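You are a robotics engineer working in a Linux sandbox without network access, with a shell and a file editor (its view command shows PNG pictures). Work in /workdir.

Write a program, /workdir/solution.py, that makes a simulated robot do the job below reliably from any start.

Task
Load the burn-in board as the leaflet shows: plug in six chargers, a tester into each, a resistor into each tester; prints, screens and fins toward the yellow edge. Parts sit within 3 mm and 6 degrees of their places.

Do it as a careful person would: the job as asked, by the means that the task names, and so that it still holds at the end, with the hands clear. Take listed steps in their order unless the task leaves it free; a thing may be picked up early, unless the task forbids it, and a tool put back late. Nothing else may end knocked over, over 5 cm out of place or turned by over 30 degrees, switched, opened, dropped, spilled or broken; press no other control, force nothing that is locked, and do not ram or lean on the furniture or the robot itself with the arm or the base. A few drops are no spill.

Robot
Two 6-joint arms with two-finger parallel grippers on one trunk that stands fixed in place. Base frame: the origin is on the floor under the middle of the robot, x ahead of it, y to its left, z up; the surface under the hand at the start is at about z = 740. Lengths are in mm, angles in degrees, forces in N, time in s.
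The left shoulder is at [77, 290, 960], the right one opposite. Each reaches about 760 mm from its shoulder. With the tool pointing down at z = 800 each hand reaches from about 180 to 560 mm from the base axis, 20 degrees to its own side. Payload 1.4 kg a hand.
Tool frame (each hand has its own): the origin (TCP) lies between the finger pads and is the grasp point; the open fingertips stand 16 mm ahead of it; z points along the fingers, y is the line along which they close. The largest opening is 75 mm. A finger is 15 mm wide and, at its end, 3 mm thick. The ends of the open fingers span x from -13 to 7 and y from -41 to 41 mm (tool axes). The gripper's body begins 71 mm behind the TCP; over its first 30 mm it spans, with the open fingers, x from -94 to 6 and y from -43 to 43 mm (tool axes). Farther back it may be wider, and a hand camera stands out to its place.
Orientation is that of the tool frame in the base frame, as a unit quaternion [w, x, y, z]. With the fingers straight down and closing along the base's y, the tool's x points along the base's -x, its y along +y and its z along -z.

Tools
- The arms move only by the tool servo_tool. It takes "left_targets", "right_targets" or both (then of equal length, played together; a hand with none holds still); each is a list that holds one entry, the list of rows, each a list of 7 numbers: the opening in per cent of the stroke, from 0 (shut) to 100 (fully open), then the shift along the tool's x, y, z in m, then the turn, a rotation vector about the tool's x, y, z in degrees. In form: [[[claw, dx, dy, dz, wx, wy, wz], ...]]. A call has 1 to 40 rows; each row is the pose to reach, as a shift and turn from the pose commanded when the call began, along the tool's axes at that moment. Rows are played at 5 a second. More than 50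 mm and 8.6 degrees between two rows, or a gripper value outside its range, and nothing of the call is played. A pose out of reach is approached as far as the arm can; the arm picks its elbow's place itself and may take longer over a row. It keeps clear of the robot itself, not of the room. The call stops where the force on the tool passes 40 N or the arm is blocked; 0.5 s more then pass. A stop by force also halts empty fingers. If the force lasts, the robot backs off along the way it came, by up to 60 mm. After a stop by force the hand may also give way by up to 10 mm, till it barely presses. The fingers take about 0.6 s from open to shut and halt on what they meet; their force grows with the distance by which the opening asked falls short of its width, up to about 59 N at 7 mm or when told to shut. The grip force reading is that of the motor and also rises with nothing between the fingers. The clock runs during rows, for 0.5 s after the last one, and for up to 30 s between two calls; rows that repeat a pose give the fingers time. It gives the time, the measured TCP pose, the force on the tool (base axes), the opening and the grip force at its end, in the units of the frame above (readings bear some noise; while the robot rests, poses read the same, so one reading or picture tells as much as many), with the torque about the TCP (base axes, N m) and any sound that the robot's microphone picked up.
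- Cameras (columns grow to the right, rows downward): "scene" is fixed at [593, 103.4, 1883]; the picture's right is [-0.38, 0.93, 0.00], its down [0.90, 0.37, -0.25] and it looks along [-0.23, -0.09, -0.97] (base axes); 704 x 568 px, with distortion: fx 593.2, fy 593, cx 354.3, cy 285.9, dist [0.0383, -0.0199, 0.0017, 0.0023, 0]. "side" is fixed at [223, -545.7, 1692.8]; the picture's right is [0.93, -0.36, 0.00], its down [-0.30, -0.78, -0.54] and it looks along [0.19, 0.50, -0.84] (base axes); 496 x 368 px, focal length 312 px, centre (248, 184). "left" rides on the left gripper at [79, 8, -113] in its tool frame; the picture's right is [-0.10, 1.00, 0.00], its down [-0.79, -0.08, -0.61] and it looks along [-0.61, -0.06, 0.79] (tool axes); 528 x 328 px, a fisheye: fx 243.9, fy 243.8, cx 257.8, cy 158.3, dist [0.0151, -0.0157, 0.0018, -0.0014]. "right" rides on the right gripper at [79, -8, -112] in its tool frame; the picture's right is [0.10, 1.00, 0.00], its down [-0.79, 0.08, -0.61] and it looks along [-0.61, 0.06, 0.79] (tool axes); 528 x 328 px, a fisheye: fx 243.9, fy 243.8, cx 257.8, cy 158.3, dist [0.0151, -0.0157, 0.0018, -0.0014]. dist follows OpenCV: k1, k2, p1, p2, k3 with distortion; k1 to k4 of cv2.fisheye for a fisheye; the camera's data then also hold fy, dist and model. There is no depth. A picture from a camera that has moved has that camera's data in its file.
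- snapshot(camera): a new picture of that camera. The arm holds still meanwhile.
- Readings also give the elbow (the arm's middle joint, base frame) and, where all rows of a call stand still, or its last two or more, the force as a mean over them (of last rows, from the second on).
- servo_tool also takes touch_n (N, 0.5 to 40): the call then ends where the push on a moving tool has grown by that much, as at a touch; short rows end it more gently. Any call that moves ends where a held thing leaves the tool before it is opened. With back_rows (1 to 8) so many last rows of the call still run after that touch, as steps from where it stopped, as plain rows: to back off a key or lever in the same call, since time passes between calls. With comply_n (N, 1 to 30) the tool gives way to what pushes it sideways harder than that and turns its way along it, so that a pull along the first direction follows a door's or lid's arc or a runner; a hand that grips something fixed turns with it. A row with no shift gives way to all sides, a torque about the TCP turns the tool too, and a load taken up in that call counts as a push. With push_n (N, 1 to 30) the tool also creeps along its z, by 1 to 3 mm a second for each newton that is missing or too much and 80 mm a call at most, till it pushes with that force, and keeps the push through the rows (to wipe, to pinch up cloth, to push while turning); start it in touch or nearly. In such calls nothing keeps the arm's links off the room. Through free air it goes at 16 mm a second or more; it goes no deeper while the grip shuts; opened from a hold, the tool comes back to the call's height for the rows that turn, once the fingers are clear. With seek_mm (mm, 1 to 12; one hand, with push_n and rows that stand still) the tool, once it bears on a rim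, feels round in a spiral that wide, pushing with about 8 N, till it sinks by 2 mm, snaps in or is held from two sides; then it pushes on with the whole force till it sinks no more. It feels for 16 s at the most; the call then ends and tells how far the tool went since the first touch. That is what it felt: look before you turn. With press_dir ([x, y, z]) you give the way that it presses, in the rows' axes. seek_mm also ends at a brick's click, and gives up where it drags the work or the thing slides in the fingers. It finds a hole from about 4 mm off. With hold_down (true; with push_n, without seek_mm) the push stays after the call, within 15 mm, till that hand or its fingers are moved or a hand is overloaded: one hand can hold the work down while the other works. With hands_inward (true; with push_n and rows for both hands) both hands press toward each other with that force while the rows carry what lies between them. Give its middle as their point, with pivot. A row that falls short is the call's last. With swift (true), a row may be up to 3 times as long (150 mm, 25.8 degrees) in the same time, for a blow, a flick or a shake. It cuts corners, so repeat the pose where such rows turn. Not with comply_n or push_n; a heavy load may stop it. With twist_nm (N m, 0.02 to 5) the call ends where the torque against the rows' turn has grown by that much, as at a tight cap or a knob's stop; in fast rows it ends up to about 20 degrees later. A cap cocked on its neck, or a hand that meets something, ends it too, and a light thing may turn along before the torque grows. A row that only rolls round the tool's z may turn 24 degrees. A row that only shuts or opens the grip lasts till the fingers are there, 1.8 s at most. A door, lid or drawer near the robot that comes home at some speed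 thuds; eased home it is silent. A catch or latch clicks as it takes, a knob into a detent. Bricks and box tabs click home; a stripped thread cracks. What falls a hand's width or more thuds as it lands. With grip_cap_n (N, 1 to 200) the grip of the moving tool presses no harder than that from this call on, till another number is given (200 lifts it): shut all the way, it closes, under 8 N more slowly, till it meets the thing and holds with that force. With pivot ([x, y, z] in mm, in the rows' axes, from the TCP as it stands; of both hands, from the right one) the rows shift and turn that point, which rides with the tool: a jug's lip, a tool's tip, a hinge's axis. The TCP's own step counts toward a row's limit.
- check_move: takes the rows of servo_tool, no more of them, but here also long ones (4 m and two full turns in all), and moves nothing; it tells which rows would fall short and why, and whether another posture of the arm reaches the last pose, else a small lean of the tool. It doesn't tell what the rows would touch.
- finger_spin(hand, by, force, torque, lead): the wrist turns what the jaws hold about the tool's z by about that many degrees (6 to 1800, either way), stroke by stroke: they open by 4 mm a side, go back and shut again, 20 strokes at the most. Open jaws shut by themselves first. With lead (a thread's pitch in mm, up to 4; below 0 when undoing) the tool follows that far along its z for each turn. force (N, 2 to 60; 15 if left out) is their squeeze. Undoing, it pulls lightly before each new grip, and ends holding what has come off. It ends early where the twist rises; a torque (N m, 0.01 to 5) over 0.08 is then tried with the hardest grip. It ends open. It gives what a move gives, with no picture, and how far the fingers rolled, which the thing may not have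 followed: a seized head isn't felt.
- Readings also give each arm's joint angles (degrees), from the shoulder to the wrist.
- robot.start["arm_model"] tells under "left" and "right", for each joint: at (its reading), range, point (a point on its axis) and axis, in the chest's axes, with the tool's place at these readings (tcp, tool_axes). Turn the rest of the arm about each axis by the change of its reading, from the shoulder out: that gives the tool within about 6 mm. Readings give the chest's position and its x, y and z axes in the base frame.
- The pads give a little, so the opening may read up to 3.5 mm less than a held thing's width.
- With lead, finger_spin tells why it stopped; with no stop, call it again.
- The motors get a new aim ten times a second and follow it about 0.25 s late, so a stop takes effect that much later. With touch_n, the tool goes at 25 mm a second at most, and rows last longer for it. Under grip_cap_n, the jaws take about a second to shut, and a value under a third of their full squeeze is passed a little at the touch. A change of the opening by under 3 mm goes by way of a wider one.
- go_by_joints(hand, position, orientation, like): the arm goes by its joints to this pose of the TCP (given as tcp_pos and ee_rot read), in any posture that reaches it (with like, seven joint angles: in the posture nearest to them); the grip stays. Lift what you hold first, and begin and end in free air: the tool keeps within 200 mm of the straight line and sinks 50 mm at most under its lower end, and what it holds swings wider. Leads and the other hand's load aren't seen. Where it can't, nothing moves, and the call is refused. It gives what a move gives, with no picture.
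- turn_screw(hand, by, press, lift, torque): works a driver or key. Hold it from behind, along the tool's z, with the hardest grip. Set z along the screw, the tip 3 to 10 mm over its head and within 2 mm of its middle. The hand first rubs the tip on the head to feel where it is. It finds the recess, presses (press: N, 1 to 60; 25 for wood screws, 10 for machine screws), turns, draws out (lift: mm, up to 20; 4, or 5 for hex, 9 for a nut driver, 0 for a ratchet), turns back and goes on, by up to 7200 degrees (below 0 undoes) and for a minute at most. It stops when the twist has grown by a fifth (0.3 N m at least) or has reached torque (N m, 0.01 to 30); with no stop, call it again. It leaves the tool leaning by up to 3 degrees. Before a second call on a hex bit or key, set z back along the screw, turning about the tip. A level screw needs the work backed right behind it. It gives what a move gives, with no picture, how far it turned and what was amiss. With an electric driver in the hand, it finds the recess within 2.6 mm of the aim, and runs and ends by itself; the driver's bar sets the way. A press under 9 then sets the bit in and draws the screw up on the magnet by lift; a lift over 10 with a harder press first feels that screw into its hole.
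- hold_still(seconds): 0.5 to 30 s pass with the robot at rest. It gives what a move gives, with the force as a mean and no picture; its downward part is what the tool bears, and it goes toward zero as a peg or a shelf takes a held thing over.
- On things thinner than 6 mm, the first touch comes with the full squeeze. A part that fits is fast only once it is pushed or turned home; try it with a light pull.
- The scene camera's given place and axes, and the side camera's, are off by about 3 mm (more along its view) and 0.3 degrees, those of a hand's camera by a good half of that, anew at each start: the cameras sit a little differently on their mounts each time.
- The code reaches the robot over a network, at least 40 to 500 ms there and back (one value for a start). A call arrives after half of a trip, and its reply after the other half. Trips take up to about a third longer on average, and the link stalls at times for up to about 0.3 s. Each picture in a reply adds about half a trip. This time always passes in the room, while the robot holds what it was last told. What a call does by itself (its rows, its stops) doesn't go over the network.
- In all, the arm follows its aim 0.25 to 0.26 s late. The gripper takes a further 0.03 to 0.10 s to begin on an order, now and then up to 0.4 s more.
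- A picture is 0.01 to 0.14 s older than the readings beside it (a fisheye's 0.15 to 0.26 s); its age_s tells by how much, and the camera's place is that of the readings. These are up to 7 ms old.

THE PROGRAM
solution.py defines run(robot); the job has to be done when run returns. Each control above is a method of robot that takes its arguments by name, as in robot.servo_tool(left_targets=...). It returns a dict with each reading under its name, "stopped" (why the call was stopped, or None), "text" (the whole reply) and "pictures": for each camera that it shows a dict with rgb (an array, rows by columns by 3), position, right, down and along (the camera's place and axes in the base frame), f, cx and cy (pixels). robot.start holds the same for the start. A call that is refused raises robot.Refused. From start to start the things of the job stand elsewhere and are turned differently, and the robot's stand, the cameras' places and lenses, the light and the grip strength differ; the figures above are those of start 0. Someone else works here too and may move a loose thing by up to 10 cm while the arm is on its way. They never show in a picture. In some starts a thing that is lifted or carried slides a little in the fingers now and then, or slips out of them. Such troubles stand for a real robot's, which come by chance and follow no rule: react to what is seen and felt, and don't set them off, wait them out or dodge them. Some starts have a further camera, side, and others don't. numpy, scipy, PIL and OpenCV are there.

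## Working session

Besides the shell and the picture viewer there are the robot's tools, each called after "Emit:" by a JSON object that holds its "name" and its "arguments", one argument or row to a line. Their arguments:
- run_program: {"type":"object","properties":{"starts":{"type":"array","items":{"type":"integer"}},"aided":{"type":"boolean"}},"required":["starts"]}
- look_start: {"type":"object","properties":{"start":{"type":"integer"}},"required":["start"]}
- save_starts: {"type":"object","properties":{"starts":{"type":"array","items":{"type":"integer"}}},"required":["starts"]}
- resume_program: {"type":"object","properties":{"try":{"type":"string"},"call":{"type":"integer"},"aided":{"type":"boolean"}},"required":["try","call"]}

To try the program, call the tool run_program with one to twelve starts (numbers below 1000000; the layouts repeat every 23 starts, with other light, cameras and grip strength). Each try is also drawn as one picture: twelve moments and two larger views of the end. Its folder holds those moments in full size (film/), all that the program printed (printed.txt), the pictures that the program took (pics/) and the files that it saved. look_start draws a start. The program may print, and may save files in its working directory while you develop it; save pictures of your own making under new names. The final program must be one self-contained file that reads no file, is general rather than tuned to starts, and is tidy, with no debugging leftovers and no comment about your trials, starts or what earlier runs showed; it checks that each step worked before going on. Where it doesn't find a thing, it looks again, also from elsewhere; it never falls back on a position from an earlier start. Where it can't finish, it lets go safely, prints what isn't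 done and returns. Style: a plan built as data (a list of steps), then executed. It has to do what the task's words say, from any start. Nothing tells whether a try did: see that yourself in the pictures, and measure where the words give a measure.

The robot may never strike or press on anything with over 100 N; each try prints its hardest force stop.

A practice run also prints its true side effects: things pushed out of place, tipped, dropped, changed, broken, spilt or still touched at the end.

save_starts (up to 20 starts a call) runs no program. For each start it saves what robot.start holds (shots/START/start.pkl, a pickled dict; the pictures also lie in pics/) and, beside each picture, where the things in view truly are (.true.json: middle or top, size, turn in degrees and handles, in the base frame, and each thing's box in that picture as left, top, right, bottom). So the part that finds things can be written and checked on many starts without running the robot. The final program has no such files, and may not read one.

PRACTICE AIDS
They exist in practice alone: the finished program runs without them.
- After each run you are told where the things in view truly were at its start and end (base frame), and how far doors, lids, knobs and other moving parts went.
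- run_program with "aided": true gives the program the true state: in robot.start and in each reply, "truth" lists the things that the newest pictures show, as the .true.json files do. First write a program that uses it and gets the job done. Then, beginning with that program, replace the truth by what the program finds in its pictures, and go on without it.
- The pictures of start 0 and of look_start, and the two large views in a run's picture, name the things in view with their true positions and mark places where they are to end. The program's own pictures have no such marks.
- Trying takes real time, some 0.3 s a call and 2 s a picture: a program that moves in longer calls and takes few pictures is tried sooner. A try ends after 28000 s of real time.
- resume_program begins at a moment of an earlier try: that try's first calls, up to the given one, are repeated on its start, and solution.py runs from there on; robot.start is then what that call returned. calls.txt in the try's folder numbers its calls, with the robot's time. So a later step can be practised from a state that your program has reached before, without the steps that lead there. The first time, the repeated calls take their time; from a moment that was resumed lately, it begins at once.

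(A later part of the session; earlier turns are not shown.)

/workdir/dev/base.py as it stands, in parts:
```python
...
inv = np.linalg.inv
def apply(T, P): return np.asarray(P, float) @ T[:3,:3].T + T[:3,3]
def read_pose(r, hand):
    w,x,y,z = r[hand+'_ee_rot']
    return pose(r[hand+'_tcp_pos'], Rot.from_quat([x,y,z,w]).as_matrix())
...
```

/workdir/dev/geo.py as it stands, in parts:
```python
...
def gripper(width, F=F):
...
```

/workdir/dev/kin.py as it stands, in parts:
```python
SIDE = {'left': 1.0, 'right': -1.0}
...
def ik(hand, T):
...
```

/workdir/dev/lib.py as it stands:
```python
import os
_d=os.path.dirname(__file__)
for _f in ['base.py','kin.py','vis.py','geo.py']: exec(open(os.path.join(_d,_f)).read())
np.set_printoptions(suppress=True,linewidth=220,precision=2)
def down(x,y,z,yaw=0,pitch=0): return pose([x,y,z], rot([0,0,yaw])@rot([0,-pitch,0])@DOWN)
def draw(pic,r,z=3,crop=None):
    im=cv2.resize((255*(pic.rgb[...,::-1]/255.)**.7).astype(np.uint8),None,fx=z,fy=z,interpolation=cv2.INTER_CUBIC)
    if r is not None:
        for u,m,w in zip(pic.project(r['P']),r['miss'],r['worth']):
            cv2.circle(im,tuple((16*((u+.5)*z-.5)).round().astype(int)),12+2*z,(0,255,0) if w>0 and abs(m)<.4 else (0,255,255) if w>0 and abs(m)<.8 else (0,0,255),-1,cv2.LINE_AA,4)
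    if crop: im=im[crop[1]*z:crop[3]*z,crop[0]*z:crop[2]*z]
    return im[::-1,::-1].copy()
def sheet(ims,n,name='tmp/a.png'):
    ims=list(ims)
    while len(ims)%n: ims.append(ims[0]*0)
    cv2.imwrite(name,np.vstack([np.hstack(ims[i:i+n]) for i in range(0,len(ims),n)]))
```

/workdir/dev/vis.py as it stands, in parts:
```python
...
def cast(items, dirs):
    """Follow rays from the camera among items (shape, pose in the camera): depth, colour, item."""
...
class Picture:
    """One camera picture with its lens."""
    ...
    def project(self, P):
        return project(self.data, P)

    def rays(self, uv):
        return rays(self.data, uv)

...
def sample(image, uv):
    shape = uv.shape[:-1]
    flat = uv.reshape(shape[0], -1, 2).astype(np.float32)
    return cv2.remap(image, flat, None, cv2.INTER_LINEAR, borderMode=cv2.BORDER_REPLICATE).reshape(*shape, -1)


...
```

View /workdir/tmp/a.png

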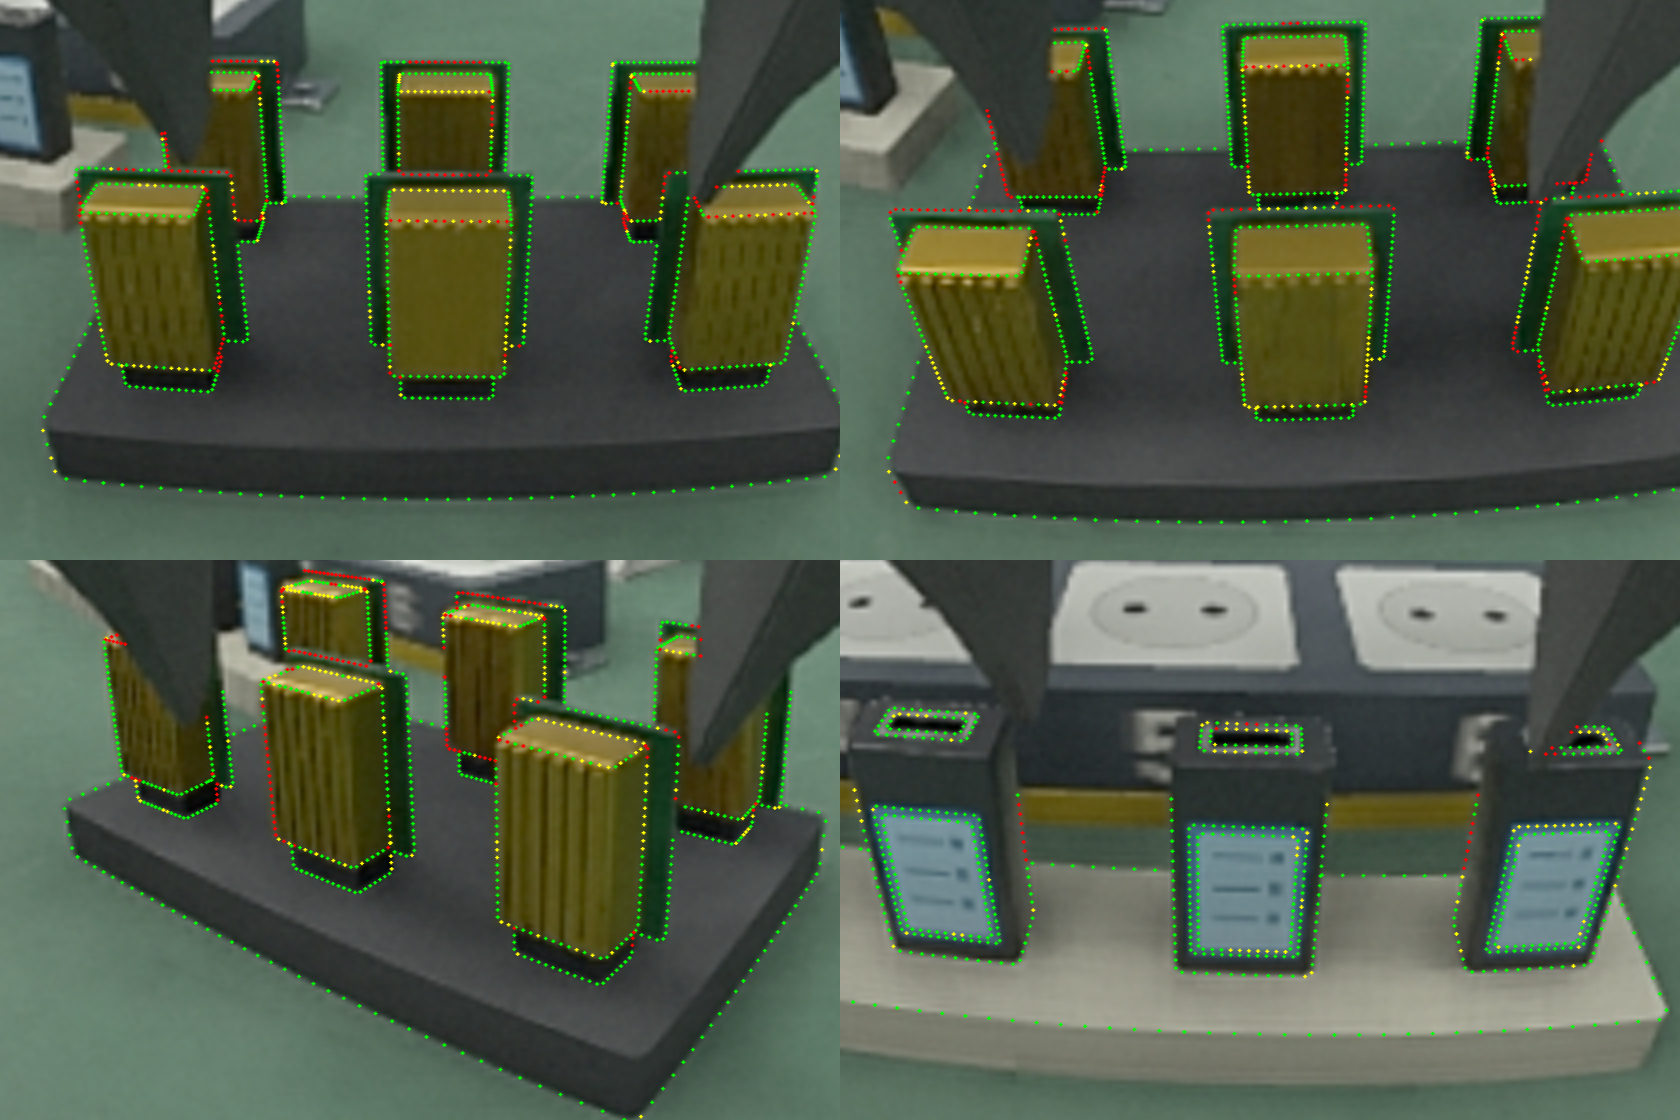

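```bash
cd /workdir && cat > dev/f1.py <<'E'
from lib import *
LOG=pickle.load(open('runs/005_start0/log.pkl','rb'))
S=[e for e in LOG if e[0]=='snap' and e[1]=='left']
ims=[]
for e in [S[5],S[-4],S[-2],S[-1]]:
    pic=Picture(e[3]['pictures']['left']); X=inv(read_pose(e[4],'left'))@pic.pose; w=e[4]['left_grip_width']; print(w,X[:3,3])
    grid=np.stack(np.meshgrid(np.arange(0,528,.5),np.arange(0,328,.5)),-1)-.25
    who=cast([(gripper(w),inv(X))],pic.rays(grid))[2].reshape(grid.shape[:2])
    im=draw(pic,None,2)[::-1,::-1].copy()
    im[cv2.Canny((who>=0).astype(np.uint8)*255,50,100)>0]=(0,0,255)
    ims.append(im[::-1,::-1][:440,200:880])
sheet(ims,2)
E
python3 dev/f1.py
```

```text
75.0 [  78.93    6.59 -112.46]
46.1 [  78.45    6.82 -112.12]
23.9 [  78.4     6.89 -112.18]
0.0 [  78.26    6.99 -112.21]
```

View /workdir/tmp/a.png

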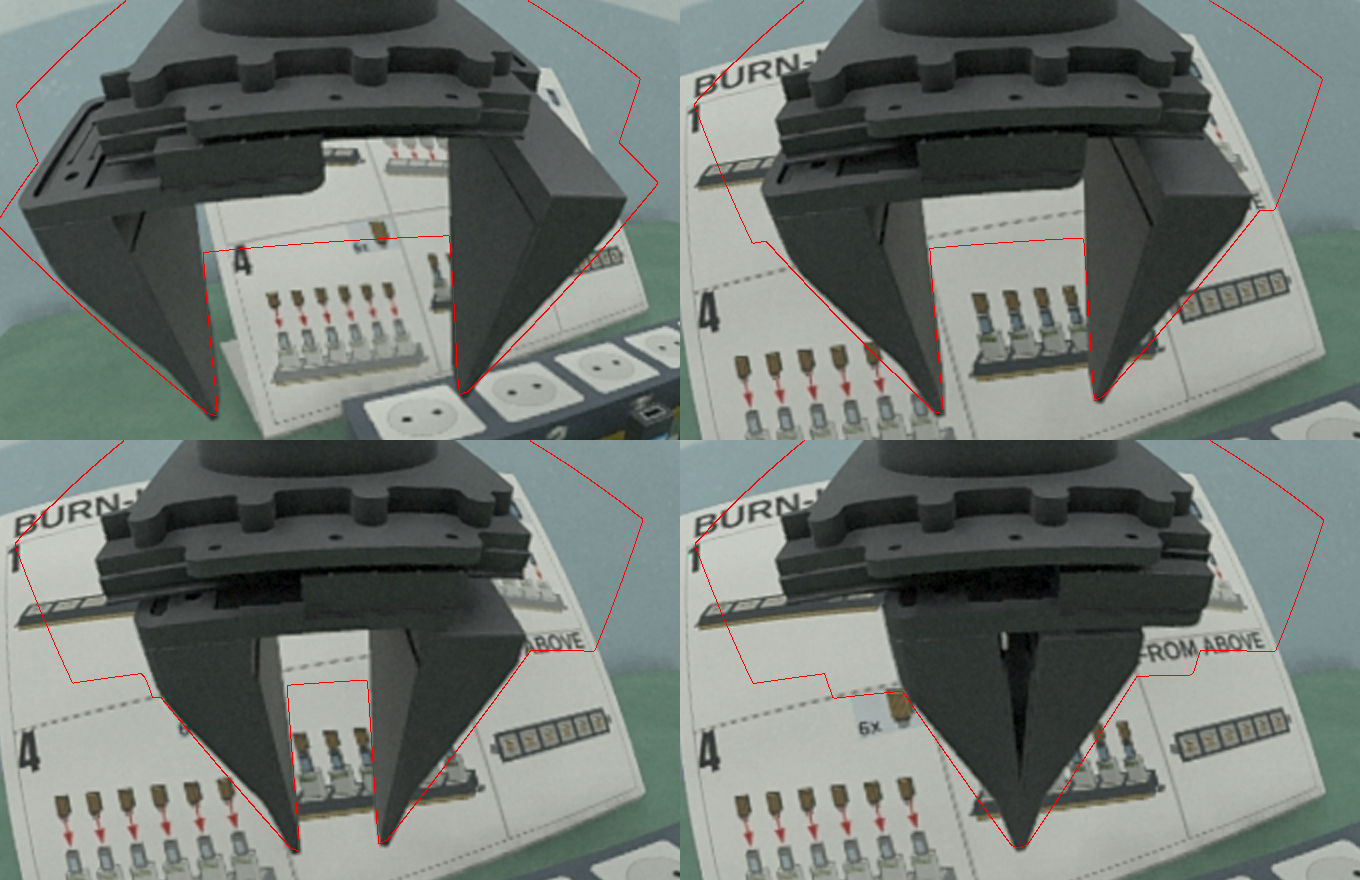

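```bash
cd /workdir && cat > dev/f2.py <<'E'
from lib import *
# mean over starts of the pictures rectified on planes of the fingers
ims=[]
for h in SIDE:
  acc={}
  for s in range(33):
    r=pickle.load(open(f'shots/{s}/start.pkl','rb')); pic=Picture(r['pictures'][h]); X=inv(read_pose(r,h))@pic.pose
    for sg in (-1,1):
        a,z=np.meshgrid(np.arange(-10,35,.2),np.arange(-65,25,.2))
        P=np.stack([a*0+6,sg*(37.5+a),z],-1); acc.setdefault(('o',sg),[]).append(sample(pic.rgb,pic.project(apply(inv(X),P))))
        a,z=np.meshgrid(np.arange(-65,15,.2),np.arange(-65,25,.2))
        P=np.stack([a,sg*37.5+0*a,z],-1); acc.setdefault(('i',sg),[]).append(sample(pic.rgb,pic.project(apply(inv(X),P))))
  row=[]
  for k,v in acc.items():
    v=np.array(v); g=(v[...,1]-v[...,0]>12)|(v[...,1]>90); m=g.mean(0)
    im=np.clip(np.median(v,0)*2.2,0,255).astype(np.uint8)[...,::-1].copy()
    im[25::50]//=2; im[:,(0 if k[0]=='o' else 25)::50]//=2; row.append(im)
    o=[]
    for z in (16,14,12,10,5,0,-5,-10,-20,-30,-40,-50):
        l=np.flatnonzero(m[int((z+65)*5)]<.5)
        o.append(np.nan if not len(l) else (l[-1]*.2-10 if k[0]=='o' else l[0]*.2-65))
    print(h,k,np.round(o,1))
  ims.append(np.hstack(row))
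sheet(ims,1)
E
python3 dev/f2.py
```

```text
left ('o', -1) [ nan  nan  2.6  3.4  4.4  5.6  6.4  7.4 11.6 15.6 19.8 28.2]
left ('i', -1) [  nan   nan  -5.6  -6.8 -11.2 -16.6 -21.2 -24.  -30.6 -36.2 -65.  -65. ]
left ('o', 1) [ nan 34.8  3.   3.6  4.6 31.   7.4  8.4 19.8 18.  21.  23.8]
left ('i', 1) [  nan   nan   nan  -6.8  -9.2 -14.4 -18.2 -20.4 -65.  -65.  -65.  -65. ]
right ('o', -1) [ nan  nan  3.2  3.6  4.6  5.8  6.8  7.6 34.8 34.8 34.8 28.6]
right ('i', -1) [  nan   nan   nan   nan  -4.4  -9.8 -13.6 -16.8 -65.  -65.  -65.  -65. ]
right ('o', 1) [ nan  nan  2.4  3.   4.2  5.   5.8  6.8 10.4 15.6 19.8 25.6]
right ('i', 1) [ -3.8  -8.6 -10.4 -11.6 -16.8 -23.4 -25.4 -26.2 -31.8 -38.2 -65.  -65. ]
```

View /workdir/tmp/a.png

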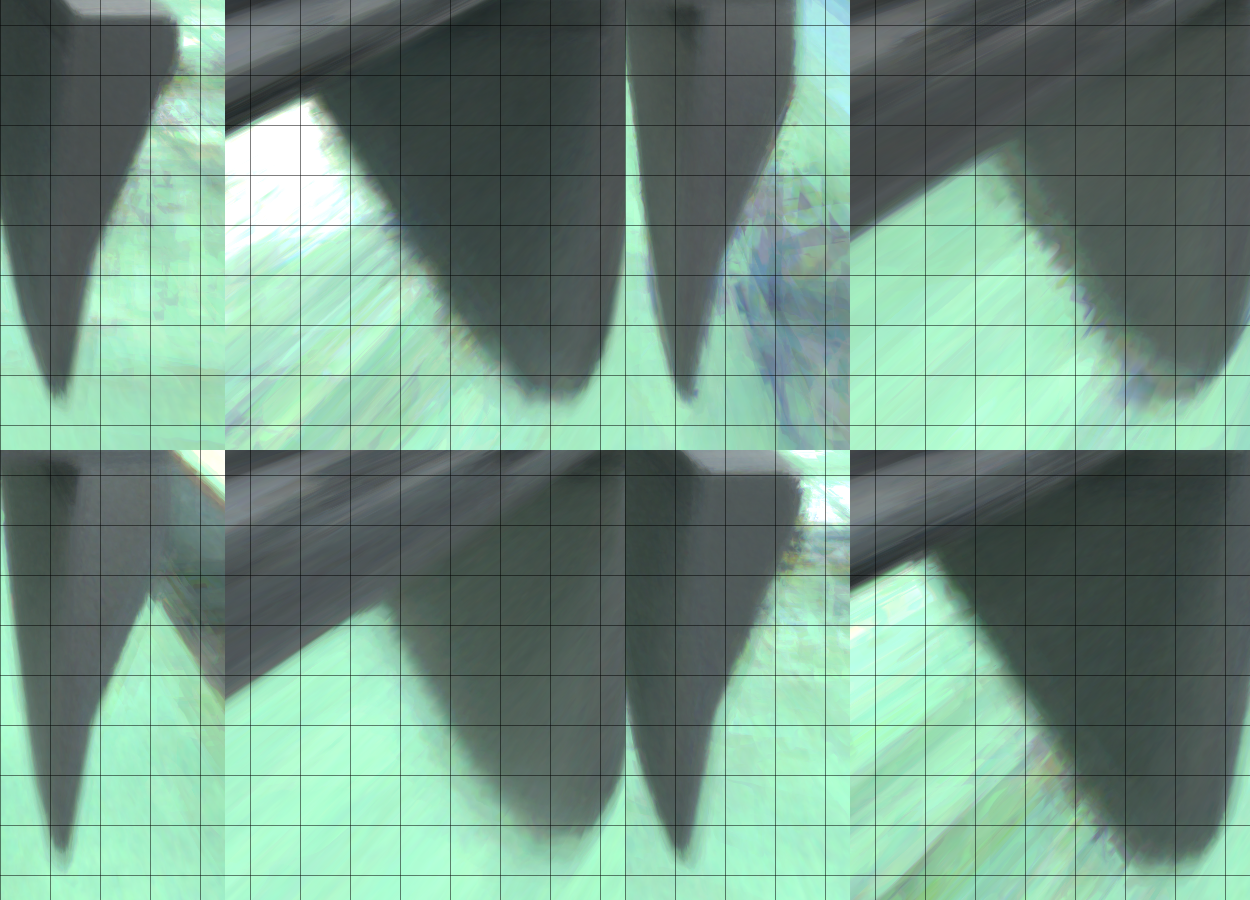

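```bash
cd /workdir && cat > dev/f3.py <<'E'
from lib import *
for run in ['005']:
    LOG=pickle.load(open(f'runs/{run}_start0/log.pkl','rb'))
    last={}
    M=[e for e in LOG if e[0]=='move']
    for i,e in enumerate(M):
        h=e[1]; q=ik(h,read_pose(e[3],h)); c=ik(h,e[2])
        if h in last and c is not None and (abs(q-last[h]).max()>4 or 57<=i<117 and i%1==0): print(i,h[0],'q',q.round(1),'dq',(q-last[h]).round(1),'lag',(c-q).round(2))
        last[h]=q
print(M[20][3]['text'])
E
python3 dev/f3.py
```

```text
2 l q [ 13.7  10.6  19.8  36.9 -10.4  26.7] dq [-16.9   4.3  11.3 -37.7 -11.   -1.6] lag [-0.42  0.9   1.16 -1.66 -1.09 -0.78]
3 l q [ 14.2  11.5  35.1  12.  -15.2  25.7] dq [  0.5   0.9  15.3 -24.9  -4.7  -1.1] lag [ 0.2   0.92  0.85 -1.7  -1.17 -0.89]
4 l q [ 3.9 10.6 48.5 -6.9  3.  -4.2] dq [-10.3  -0.9  13.4 -18.9  18.2 -29.9] lag [-0.43 -1.36  0.93 -1.58  1.19 -0.84]
5 l q [ 25.   22.3  26.3  25.7 -36.9  64.1] dq [ 21.1  11.7 -22.2  32.6 -39.9  68.3] lag [ 0.53  1.44 -1.15 -0.13 -0.39  1.06]
6 l q [ 10.7  21.8  20.3  23.4 -11.8  24. ] dq [-14.3  -0.4  -6.   -2.2  25.1 -40.1] lag [-0.41  1.39 -1.29  1.5   1.39 -0.8 ]
7 l q [-14.6  21.7  15.8  19.4   7.2 -11.3] dq [-25.3  -0.1  -4.4  -4.   19.  -35.3] lag [-0.1   0.78 -0.93 -0.92  1.19 -0.85]
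8 l q [-17.9  44.7 -15.4  25.3   9.1 -14.3] dq [ -3.2  23.  -31.3   5.9   1.9  -3. ] lag [-0.38  1.85 -1.67  1.57  1.2  -0.77]
9 l q [-32.9  58.8 -40.2  34.7  19.1 -25.7] dq [-15.   14.1 -24.8   9.3   9.9 -11.4] lag [ 0.    1.8  -1.29  1.07  1.33 -0.59]
10 l q [-36.6  52.2 -23.3  36.9  18.4 -32.3] dq [-3.8 -6.6 16.9  2.3 -0.7 -6.6] lag [-0.24 -1.67  0.22  0.84 -0.95 -0.7 ]
11 l q [-40.7  44.   -0.8  17.1  23.5 -33.1] dq [ -4.1  -8.2  22.5 -19.8   5.1  -0.8] lag [-0.15 -2.13  0.7  -1.27  1.35 -0.47]
12 l q [-31.7  38.3   8.2  10.1  -0.7   2.1] dq [  9.   -5.7   9.   -7.  -24.2  35.2] lag [ 0.34 -1.93  0.34  0.01 -1.39  0.9 ]
13 l q [-30.7  50.2 -26.2  46.6   8.3 -26.1] dq [  1.   11.9 -34.4  36.5   9.  -28.2] lag [ 0.55  1.83 -1.67  1.45  0.95 -0.57]
14 l q [-38.1  42.4  -4.9   1.6  31.4 -22.5] dq [ -7.4  -7.8  21.3 -45.   23.1   3.7] lag [-0.36 -2.34  1.12 -1.56  1.15  0.81]
15 l q [-25.   27.1   6.7   1.7  13.4  -9.4] dq [ 13.1 -15.3  11.7   0.  -18.   13.1] lag [ 0.17 -1.84  1.18  1.06 -1.33  0.74]
16 l q [-25.3  52.2 -30.9  35.2  13.5 -20.8] dq [ -0.3  25.1 -37.7  33.5   0.1 -11.5] lag [-0.26  1.28 -1.21  1.25  0.84 -0.55]
57 l q [-25.8  53.3 -32.1  36.3  13.6 -21. ] dq [ 0.   0.1 -0.3  0.1 -0.   0.1] lag [ 0.2   0.17  0.59  0.13  0.69 -0.36]
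58 l q [-25.7  53.5 -31.7  36.7  13.7 -21.1] dq [ 0.   0.2  0.4  0.5  0.1 -0.1] lag [ 0.19 -0.03  0.78 -0.32  0.63 -0.24]
59 l q [-25.8  53.5 -30.6  36.7  13.7 -21.2] dq [-0.   0.1  1.1 -0.1  0.  -0. ] lag [ 0.2  -0.09  0.3  -0.26  0.61 -0.22]
60 l q [-25.7  53.4 -30.2  36.5  13.5 -21. ] dq [ 0.1 -0.1  0.4 -0.2 -0.3  0.1] lag [ 0.11  0.03  0.47 -0.09  0.87 -0.34]
61 l q [-25.7  53.5 -29.2  36.5  13.6 -21.1] dq [-0.1  0.   1.1  0.   0.2 -0. ] lag [ 0.17 -0.02  0.01 -0.1   0.7  -0.3 ]
62 l q [-25.7  53.5 -29.2  36.5  13.6 -21.2] dq [ 0.  -0.  -0.   0.   0.  -0.1] lag [ 0.14 -0.02 -0.57 -0.13  0.68 -0.21]
63 l q [-25.7  53.3 -29.5  36.4  13.7 -21.1] dq [-0.  -0.2 -0.3 -0.2  0.   0.1] lag [ 0.17  0.16 -0.87  0.03  0.66 -0.27]
64 l q [-25.7  53.4 -30.2  36.5  13.7 -21.2] dq [ 0.   0.1 -0.7  0.2  0.1 -0. ] lag [ 0.15  0.02 -0.78 -0.14  0.61 -0.23]
65 l q [-25.7  53.3 -31.4  36.3  13.7 -21.2] dq [ 0.  -0.1 -1.2 -0.2 -0.  -0. ] lag [ 0.15  0.17 -0.15  0.07  0.64 -0.2 ]
66 l q [-25.7  53.3 -31.4  36.4  13.7 -21.2] dq [ 0. -0. -0.  0. -0.  0.] lag [ 0.14  0.19 -0.75  0.04  0.65 -0.21]
67 l q [-25.7  53.3 -31.7  36.4  13.6 -21.1] dq [ 0.  -0.  -0.3  0.1 -0.   0.1] lag [ 0.1   0.2  -1.01 -0.02  0.68 -0.27]
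68 l q [-25.7  53.1 -32.9  36.1  13.7 -21.1] dq [-0.  -0.2 -1.2 -0.3  0.  -0. ] lag [ 0.12  0.38 -0.4   0.31  0.65 -0.25]
69 l q [-25.7  53.1 -33.1  36.2  13.7 -21.1] dq [ 0.   0.  -0.1  0.1 -0.   0. ] lag [ 0.1   0.35 -0.87  0.22  0.66 -0.26]
70 l q [-25.7  53.1 -33.5  36.3  13.7 -21.1] dq [-0.  -0.  -0.4  0.1 -0.   0. ] lag [ 0.11  0.36 -1.06  0.08  0.66 -0.29]
71 l q [-25.7  53.  -34.3  36.1  13.7 -21.2] dq [-0.  -0.1 -0.8 -0.3  0.1 -0.1] lag [ 0.12  0.49 -0.88  0.35  0.6  -0.21]
72 l q [-25.7  53.1 -34.6  36.2  13.7 -21.1] dq [ 0.   0.1 -0.3  0.2 -0.   0.1] lag [ 0.11  0.34  0.03  0.19  0.65 -0.33]
73 l q [-25.7  53.1 -34.5  36.1  13.7 -21.2] dq [ 0.  -0.   0.1 -0.1  0.  -0.1] lag [ 0.1   0.37  0.51  0.27  0.61 -0.23]
74 l q [-25.7  53.2 -33.5  36.3  13.8 -21.1] dq [-0.   0.1  1.   0.1  0.1  0.1] lag [ 0.14  0.27  0.11  0.15  0.54 -0.29]
75 l q [-25.7  53.2 -33.4  36.2  13.8 -21.1] dq [-0.  0.  0. -0.  0. -0.] lag [ 0.15  0.25  0.7   0.17  0.54 -0.28]
76 l q [-25.7  53.4 -32.7  36.5  13.8 -21.2] dq [ 0.   0.2  0.7  0.3 -0.  -0.1] lag [ 0.12  0.05  0.57 -0.1   0.54 -0.15]
77 l q [-25.6  53.4 -32.6  36.6  13.6 -21.1] dq [ 0.1  0.   0.1  0.1 -0.1  0.1] lag [ 0.06  0.04  0.48  0.42  0.68 -0.26]
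78 l q [-25.7  53.4 -32.5  36.5  13.7 -21.2] dq [-0.  -0.1  0.2 -0.1  0.  -0. ] lag [ 0.11  0.1   0.33  1.1   0.66 -0.22]
79 l q [-25.6  53.3 -31.9  36.6  13.8 -21.2] dq [ 0.  -0.   0.6  0.1  0.1 -0. ] lag [ 0.09  0.14 -0.26  1.65  0.55 -0.19]
80 l q [-25.6  53.4 -31.8  37.2  13.6 -21.1] dq [ 0.   0.   0.   0.7 -0.1  0.1] lag [ 0.08  0.1  -0.3   1.58  0.68 -0.31]
81 l q [-25.6  53.4 -32.   37.7  13.7 -21.1] dq [-0.   0.  -0.1  0.5  0.1 -0. ] lag [ 0.08  0.05 -0.17  1.66  0.61 -0.27]
82 l q [-25.6  53.3 -31.8  38.   13.7 -21.2] dq [ 0.  -0.1  0.2  0.3 -0.  -0.1] lag [ 0.08  0.15 -0.37  0.77  0.64 -0.21]
83 l q [-25.6  53.3 -31.8  37.9  13.7 -21.1] dq [ 0.  -0.   0.  -0.2  0.   0.1] lag [ 0.06  0.16 -0.38  0.32  0.59 -0.26]
84 l q [-25.6  53.2 -31.4  37.7  13.7 -21.1] dq [ 0.  -0.1  0.3 -0.2 -0.   0. ] lag [ 0.06  0.28 -0.7  -0.08  0.6  -0.26]
85 l q [-25.6  53.3 -31.6  37.8  13.7 -21.1] dq [-0.   0.1 -0.2  0.1  0.  -0. ] lag [ 0.07  0.2  -0.52 -0.79  0.59 -0.26]
86 l q [-25.6  53.3 -31.8  37.6  13.8 -21.2] dq [-0.   0.  -0.2 -0.2  0.1 -0.1] lag [ 0.09  0.16 -0.32 -1.18  0.52 -0.18]
87 l q [-25.6  53.2 -31.7  37.1  13.7 -21.2] dq [ 0.  -0.1  0.2 -0.5 -0.1  0. ] lag [ 0.07  0.23 -0.47 -1.29  0.61 -0.23]
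88 l q [-25.6  53.4 -31.9  36.5  13.7 -21.2] dq [ 0.   0.1 -0.3 -0.6 -0.1 -0. ] lag [ 0.06  0.08 -0.19 -1.32  0.67 -0.19]
89 l q [-25.6  53.2 -31.6  36.1  13.6 -21.1] dq [ 0.  -0.2  0.3 -0.4 -0.   0.1] lag [ 0.03  0.25 -0.52 -1.47  0.69 -0.25]
90 l q [-25.6  53.3 -31.7  35.   13.8 -21.2] dq [-0.1  0.1 -0.1 -1.1  0.2 -0.1] lag [ 0.09  0.2  -0.41 -1.    0.51 -0.16]
91 l q [-25.7  53.3 -31.9  35.   13.8 -21.1] dq [-0.   0.1 -0.2 -0.   0.   0.1] lag [ 0.1   0.11 -0.26 -1.55  0.49 -0.28]
92 l q [-25.7  53.3 -31.8  34.8  13.8 -21.1] dq [-0.  -0.1  0.1 -0.1 -0.1 -0. ] lag [ 0.12  0.18 -0.31 -0.82  0.54 -0.27]
93 l q [-25.6  53.3 -31.8  34.8  13.8 -21.2] dq [ 0.  -0.   0.1 -0.   0.  -0.1] lag [ 0.08  0.2  -0.37 -0.19  0.53 -0.19]
94 l q [-25.6  53.2 -31.7  34.8  13.8 -21.2] dq [ 0.  -0.   0.1 -0.  -0.   0. ] lag [ 0.08  0.24 -0.45  0.45  0.54 -0.2 ]
95 l q [-25.6  53.3 -31.6  34.8  13.8 -21.1] dq [ 0.   0.   0.1  0.1 -0.   0.1] lag [ 0.07  0.2  -0.58  0.98  0.55 -0.29]
96 l q [-25.7  53.4 -31.8  35.4  13.9 -21.2] dq [-0.1  0.1 -0.2  0.6  0.1 -0.1] lag [ 0.12  0.09 -0.33  1.    0.45 -0.21]
97 l q [-25.6  53.4 -31.8  35.4  13.8 -21.1] dq [ 0. -0. -0.  0. -0.  0.] lag [ 0.07  0.1  -0.32  1.    1.08 -0.25]
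98 l q [-25.6  53.3 -31.7  35.4  14.2 -21.1] dq [-0.  -0.1  0.1 -0.   0.4 -0. ] lag [ 0.08  0.15 -0.42  1.01  1.3  -0.24]
99 l q [-25.6  53.5 -32.1  35.7  14.7 -21.2] dq [-0.   0.2 -0.4  0.3  0.5 -0.1] lag [ 0.08  0.   -0.06  0.72  1.38 -0.14]
100 l q [-25.7  53.3 -31.8  35.5  15.4 -21.2] dq [-0.  -0.1  0.3 -0.2  0.6  0. ] lag [ 0.11  0.14 -0.35  0.9   1.34 -0.19]
101 l q [-25.7  53.3 -31.7  35.4  16.2 -21.2] dq [-0.  -0.   0.1 -0.1  0.8 -0. ] lag [ 0.13  0.15 -0.41  1.    1.12 -0.18]
102 l q [-25.6  53.3 -31.8  35.4  16.2 -21.2] dq [ 0.  0. -0.  0. -0.  0.] lag [ 0.09  0.15 -0.37  0.99  0.54 -0.21]
103 l q [-25.7  53.3 -31.8  35.4  16.2 -21.2] dq [-0.1  0.  -0.   0.   0.  -0.1] lag [ 0.15  0.13 -0.34  0.96 -0.09 -0.16]
104 l q [-25.6  53.4 -32.   35.6  16.  -21.2] dq [ 0.1  0.1 -0.1  0.1 -0.2  0. ] lag [ 0.06  0.07 -0.19  0.82 -0.51 -0.18]
105 l q [-25.6  53.4 -31.9  35.5  15.9 -21.1] dq [-0.  -0.   0.  -0.1 -0.1  0.1] lag [ 0.09  0.08 -0.22  0.89 -0.99 -0.25]
106 l q [-25.7  53.3 -31.7  35.3  15.7 -21.2] dq [-0.  -0.1  0.2 -0.2 -0.2 -0.1] lag [ 0.13  0.15 -0.41  1.08 -1.4  -0.17]
107 l q [-25.7  53.4 -31.9  35.6  15.3 -21.2] dq [ 0.   0.1 -0.2  0.2 -0.4 -0. ] lag [ 0.11  0.08 -0.21  0.85 -1.57 -0.16]
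108 l q [-25.6  53.3 -31.7  35.4  14.2 -21.1] dq [ 0.1 -0.1  0.2 -0.2 -1.1  0.1] lag [ 0.03  0.19 -0.44  1.01 -1.08 -0.27]
109 l q [-25.7  53.4 -31.9  35.8  14.1 -21.3] dq [-0.1  0.1 -0.2  0.4 -0.1 -0.2] lag [ 0.13  0.09 -0.21  0.65 -1.54 -0.1 ]
110 l q [-25.6  53.4 -31.9  35.7  13.2 -21.1] dq [ 0.1  0.  -0.  -0.1 -0.8  0.2] lag [ 0.07  0.08 -0.19  0.73 -1.32 -0.29]
111 l q [-25.7  53.3 -31.8  35.6  12.8 -21.3] dq [-0.  -0.1  0.1 -0.1 -0.4 -0.2] lag [ 0.12  0.16 -0.34  0.82 -1.49 -0.12]
112 l q [-25.6  53.3 -31.8  35.6  12.8 -21.2] dq [ 0. -0. -0.  0. -0.  0.] lag [ 0.07  0.17 -0.31  0.79 -0.86 -0.16]
113 l q [-25.6  53.2 -31.6  35.3  12.8 -21.2] dq [ 0.  -0.1  0.2 -0.3  0.1  0. ] lag [ 0.07  0.28 -0.55  1.06 -0.31 -0.19]
114 l q [-25.6  53.3 -31.8  35.6  12.9 -21.2] dq [ 0.   0.1 -0.2  0.2  0.   0. ] lag [ 0.05  0.13 -0.34  0.81  0.25 -0.2 ]
115 l q [-25.6  53.2 -31.5  35.3  12.9 -21.1] dq [ 0.  -0.2  0.3 -0.3  0.   0. ] lag [ 0.04  0.28 -0.65  1.11  0.8  -0.24]
116 l q [-25.6  53.4 -32.1  35.8  13.1 -21.3] dq [-0.   0.3 -0.6  0.5  0.2 -0.1] lag [ 0.08  0.02 -0.05  0.57  1.19 -0.12]
141 l q [-14.6  25.6   5.1  31.8   8.6 -13.3] dq [ 11.1 -27.7  36.8  -3.8  -4.9   8.7] lag [ 0.36 -1.22  0.37 -0.86 -1.6   0.9 ]
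142 l q [30.2  5.9 10.7 73.8 -0.1 28.7] dq [ 44.8 -19.7   5.6  42.   -8.8  42. ] lag [ 0.34 -0.95 -1.31  1.8   0.13  1.82]
143 r q [-10.8   7.1  29.   30.    8.4 -21.1] dq [ 19.7   0.8  20.7 -46.4   8.1   6.9] lag [ 0.47  0.78  1.25 -1.48  0.85  0.73]
144 r q [-12.1   9.   45.9   2.5  12.8 -21.1] dq [ -1.4   1.9  16.9 -27.4   4.4  -0. ] lag [-0.33  0.55  1.06 -1.64  0.94  0.7 ]
145 r q [ -8.   21.   26.   22.8   7.8 -19. ] dq [  4.2  12.  -19.9  20.2  -5.    2.2] lag [ 0.49  1.2  -1.25  1.34 -1.21  0.58]
146 r q [  2.5  11.7  50.8  -9.7 -13.   17.4] dq [ 10.5  -9.3  24.8 -32.4 -20.8  36.4] lag [ 0.58 -0.68  0.83 -0.59 -1.58  0.68]
147 r q [-26.   24.7  26.7  26.4  37.6 -71.7] dq [-28.5  13.  -24.1  36.1  50.6 -89.1] lag [-0.52  1.3  -1.32  1.12  1.13 -0.91]
148 r q [ -6.4  24.7  23.2  13.2  10.3 -16.4] dq [ 19.6  -0.   -3.5 -13.2 -27.3  55.3] lag [ 0.29  1.5  -1.59  0.24 -1.37  0.65]
149 r q [ 6.9 24.7 13.8 22.  -2.5  5.6] dq [ 13.3   0.   -9.4   8.8 -12.8  22. ] lag [ 0.27 -0.1  -1.24  1.11 -1.11  0.68]
150 r q [ 11.4  45.4 -18.1  32.   -4.7   9.6] dq [  4.4  20.7 -31.9  10.   -2.3   4. ] lag [ 0.28  1.78 -1.71  1.23 -1.05  0.54]
151 r q [ 26.5  54.1 -32.9  35.5 -13.8  21.7] dq [ 15.2   8.7 -14.8   3.5  -9.1  12.1] lag [-0.01  1.25 -0.46  0.47 -1.02  0.58]
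152 r q [ 21.2  35.3   7.7  21.  -12.3  20.6] dq [ -5.4 -18.8  40.6 -14.5   1.5  -1.1] lag [-0.3  -1.88  0.77 -0.93  1.1  -0.5 ]
153 r q [ 10.1  27.5  24.1   6.8  11.4 -20.4] dq [-11.1  -7.8  16.4 -14.3  23.7 -41. ] lag [-0.   -1.25  0.72 -0.24  2.56 -0.43]
154 r q [13.6 25.2  6.9 29.6 -5.7 11.5] dq [  3.5  -2.3 -17.1  22.8 -17.1  31.9] lag [ 0.6  -0.83 -1.43  1.36 -1.35  0.91]
time: 50.0
left_tcp_pos: [593.7, 78.4, 869.8]
left_ee_rot: [0.309, 0.0, 0.951, -0.008]
left_ft_force: [-11.8, 5.4, -1.6]
left_wrist_torque: [-0.12, -0.06, -0.1]
left_grip_width: 75.0
left_grasp_force: 0.2
left_joint angles: [24.9, 52.1, 0.0, 58.7, 35.5, 103.5, 20.8]
left_elbow: [267.0, 203.9, 1121.9]
right_tcp_pos: [269.3, -448.6, 977.9]
right_ee_rot: [-0.009, 0.004, 1.0, 0.007]
right_ft_force: [3.1, -1.8, 0.9]
right_wrist_torque: [0.03, 0.08, -0.05]
right_grip_width: 75.0
right_grasp_force: 0.1
right_joint angles: [-30.6, 5.9, 0.0, 99.1, 76.3, 89.7, -30.1]
right_elbow: [100.2, -323.9, 1223.0]
left joints allow a turn about the tool's z of: [140.0, -90.0]
chest position: [0.1, 0.1, 960.2]
chest axes: [[1.0, 0.0, 0.0], [0.0, 1.0, 0.0], [0.0, 0.0, 1.0]]
```

```bash
cd /workdir && python3 -c "
import cv2,numpy as np
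ims=[]
for s in range(30):
    a=cv2.resize(cv2.imread(f'shots/{s}/pics/000_scene.png'),(240,194),interpolation=cv2.INTER_AREA); ims.append(a)
cv2.imwrite('tmp/a.png',np.vstack([np.hstack(ims[i:i+6]) for i in range(0,30,6)]))
for s in range(0,33):
    o=[]
    for c in ('scene','left','right'):
        a=cv2.imread(f'shots/{s}/pics/000_{c}.png')[...,::-1].reshape(-1,3).astype(int); g=a[(a[:,1]>a[:,0]*1.2)&(a[:,1]>a[:,2]*1.1)]
        o.append(np.median(g,0))
    print(s,*o)
"
```

```text
0 [69. 95. 76.] [64. 91. 73.] [63. 88. 71.]
1 [ 73. 107.  90.] [ 74. 108.  91.] [ 87. 125. 106.]
2 [ 71. 104.  84.] [ 78. 113.  91.] [ 78. 112.  90.]
3 [68. 96. 79.] [ 80. 108.  87.] [ 76. 106.  88.]
4 [ 89. 126. 107.] [ 88. 122. 103.] [ 97. 132. 110.]
5 [ 80. 116.  99.] [ 90. 131. 112.] [ 85. 122. 107.]
6 [ 69. 100.  83.] [ 92. 131. 108.] [ 79. 115.  94.]
7 [ 82. 123. 109.] [ 79. 117. 106.] [ 76. 112.  97.]
8 [ 73. 104.  86.] [ 86. 120.  97.] [71. 98. 79.]
9 [ 81. 116.  97.] [ 75. 105.  87.] [ 74. 104.  84.]
10 [ 69. 100.  82.] [67. 96. 79.] [ 80. 116.  96.]
11 [ 73. 100.  80.] [ 78. 110.  90.] [ 72. 102.  84.]
12 [ 74. 107.  89.] [ 76. 109.  90.] [ 79. 114.  96.]
13 [ 73. 101.  79.] [ 99. 134. 105.] [64. 89. 69.]
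14 [66. 93. 80.] [ 73. 110.  96.] [63. 93. 81.]
15 [ 78. 110.  90.] [ 77. 106.  85.] [ 84. 120.  97.]
16 [67. 96. 79.] [ 76. 104.  83.] [66. 98. 79.]
17 [65. 91. 72.] [70. 99. 83.] [ 72. 109.  92.]
18 [60. 91. 79.] [ 78. 112.  96.] [64. 93. 80.]
19 [ 95. 132. 102.] [ 97. 134. 104.] [100. 139. 107.]
20 [62. 94. 77.] [ 71. 103.  83.] [ 81. 121. 100.]
21 [ 68. 100.  83.] [68. 98. 83.] [ 87. 122. 100.]
22 [ 74. 107.  87.] [65. 93. 74.] [ 79. 115.  92.]
23 [ 83. 119.  94.] [ 93. 132. 106.] [ 92. 127. 101.]
24 [ 68. 101.  87.] [ 78. 112.  96.] [64. 99. 87.]
25 [ 80. 111.  84.] [ 97. 131.  97.] [ 86. 123.  95.]
26 [ 78. 112.  95.] [ 74. 104.  85.] [ 78. 116. 100.]
27 [59. 86. 74.] [ 90. 132. 115.] [ 79. 119. 106.]
28 [65. 95. 83.] [63. 91. 80.] [63. 98. 88.]
29 [ 72. 102.  85.] [67. 97. 81.] [ 76. 112.  93.]
30 [ 75. 104.  82.] [ 73. 103.  82.] [ 72. 104.  83.]
31 [ 70. 102.  85.] [72. 98. 82.] [ 87. 123. 103.]
32 [ 80. 119. 103.] [ 92. 134. 111.] [ 85. 122. 101.]
```

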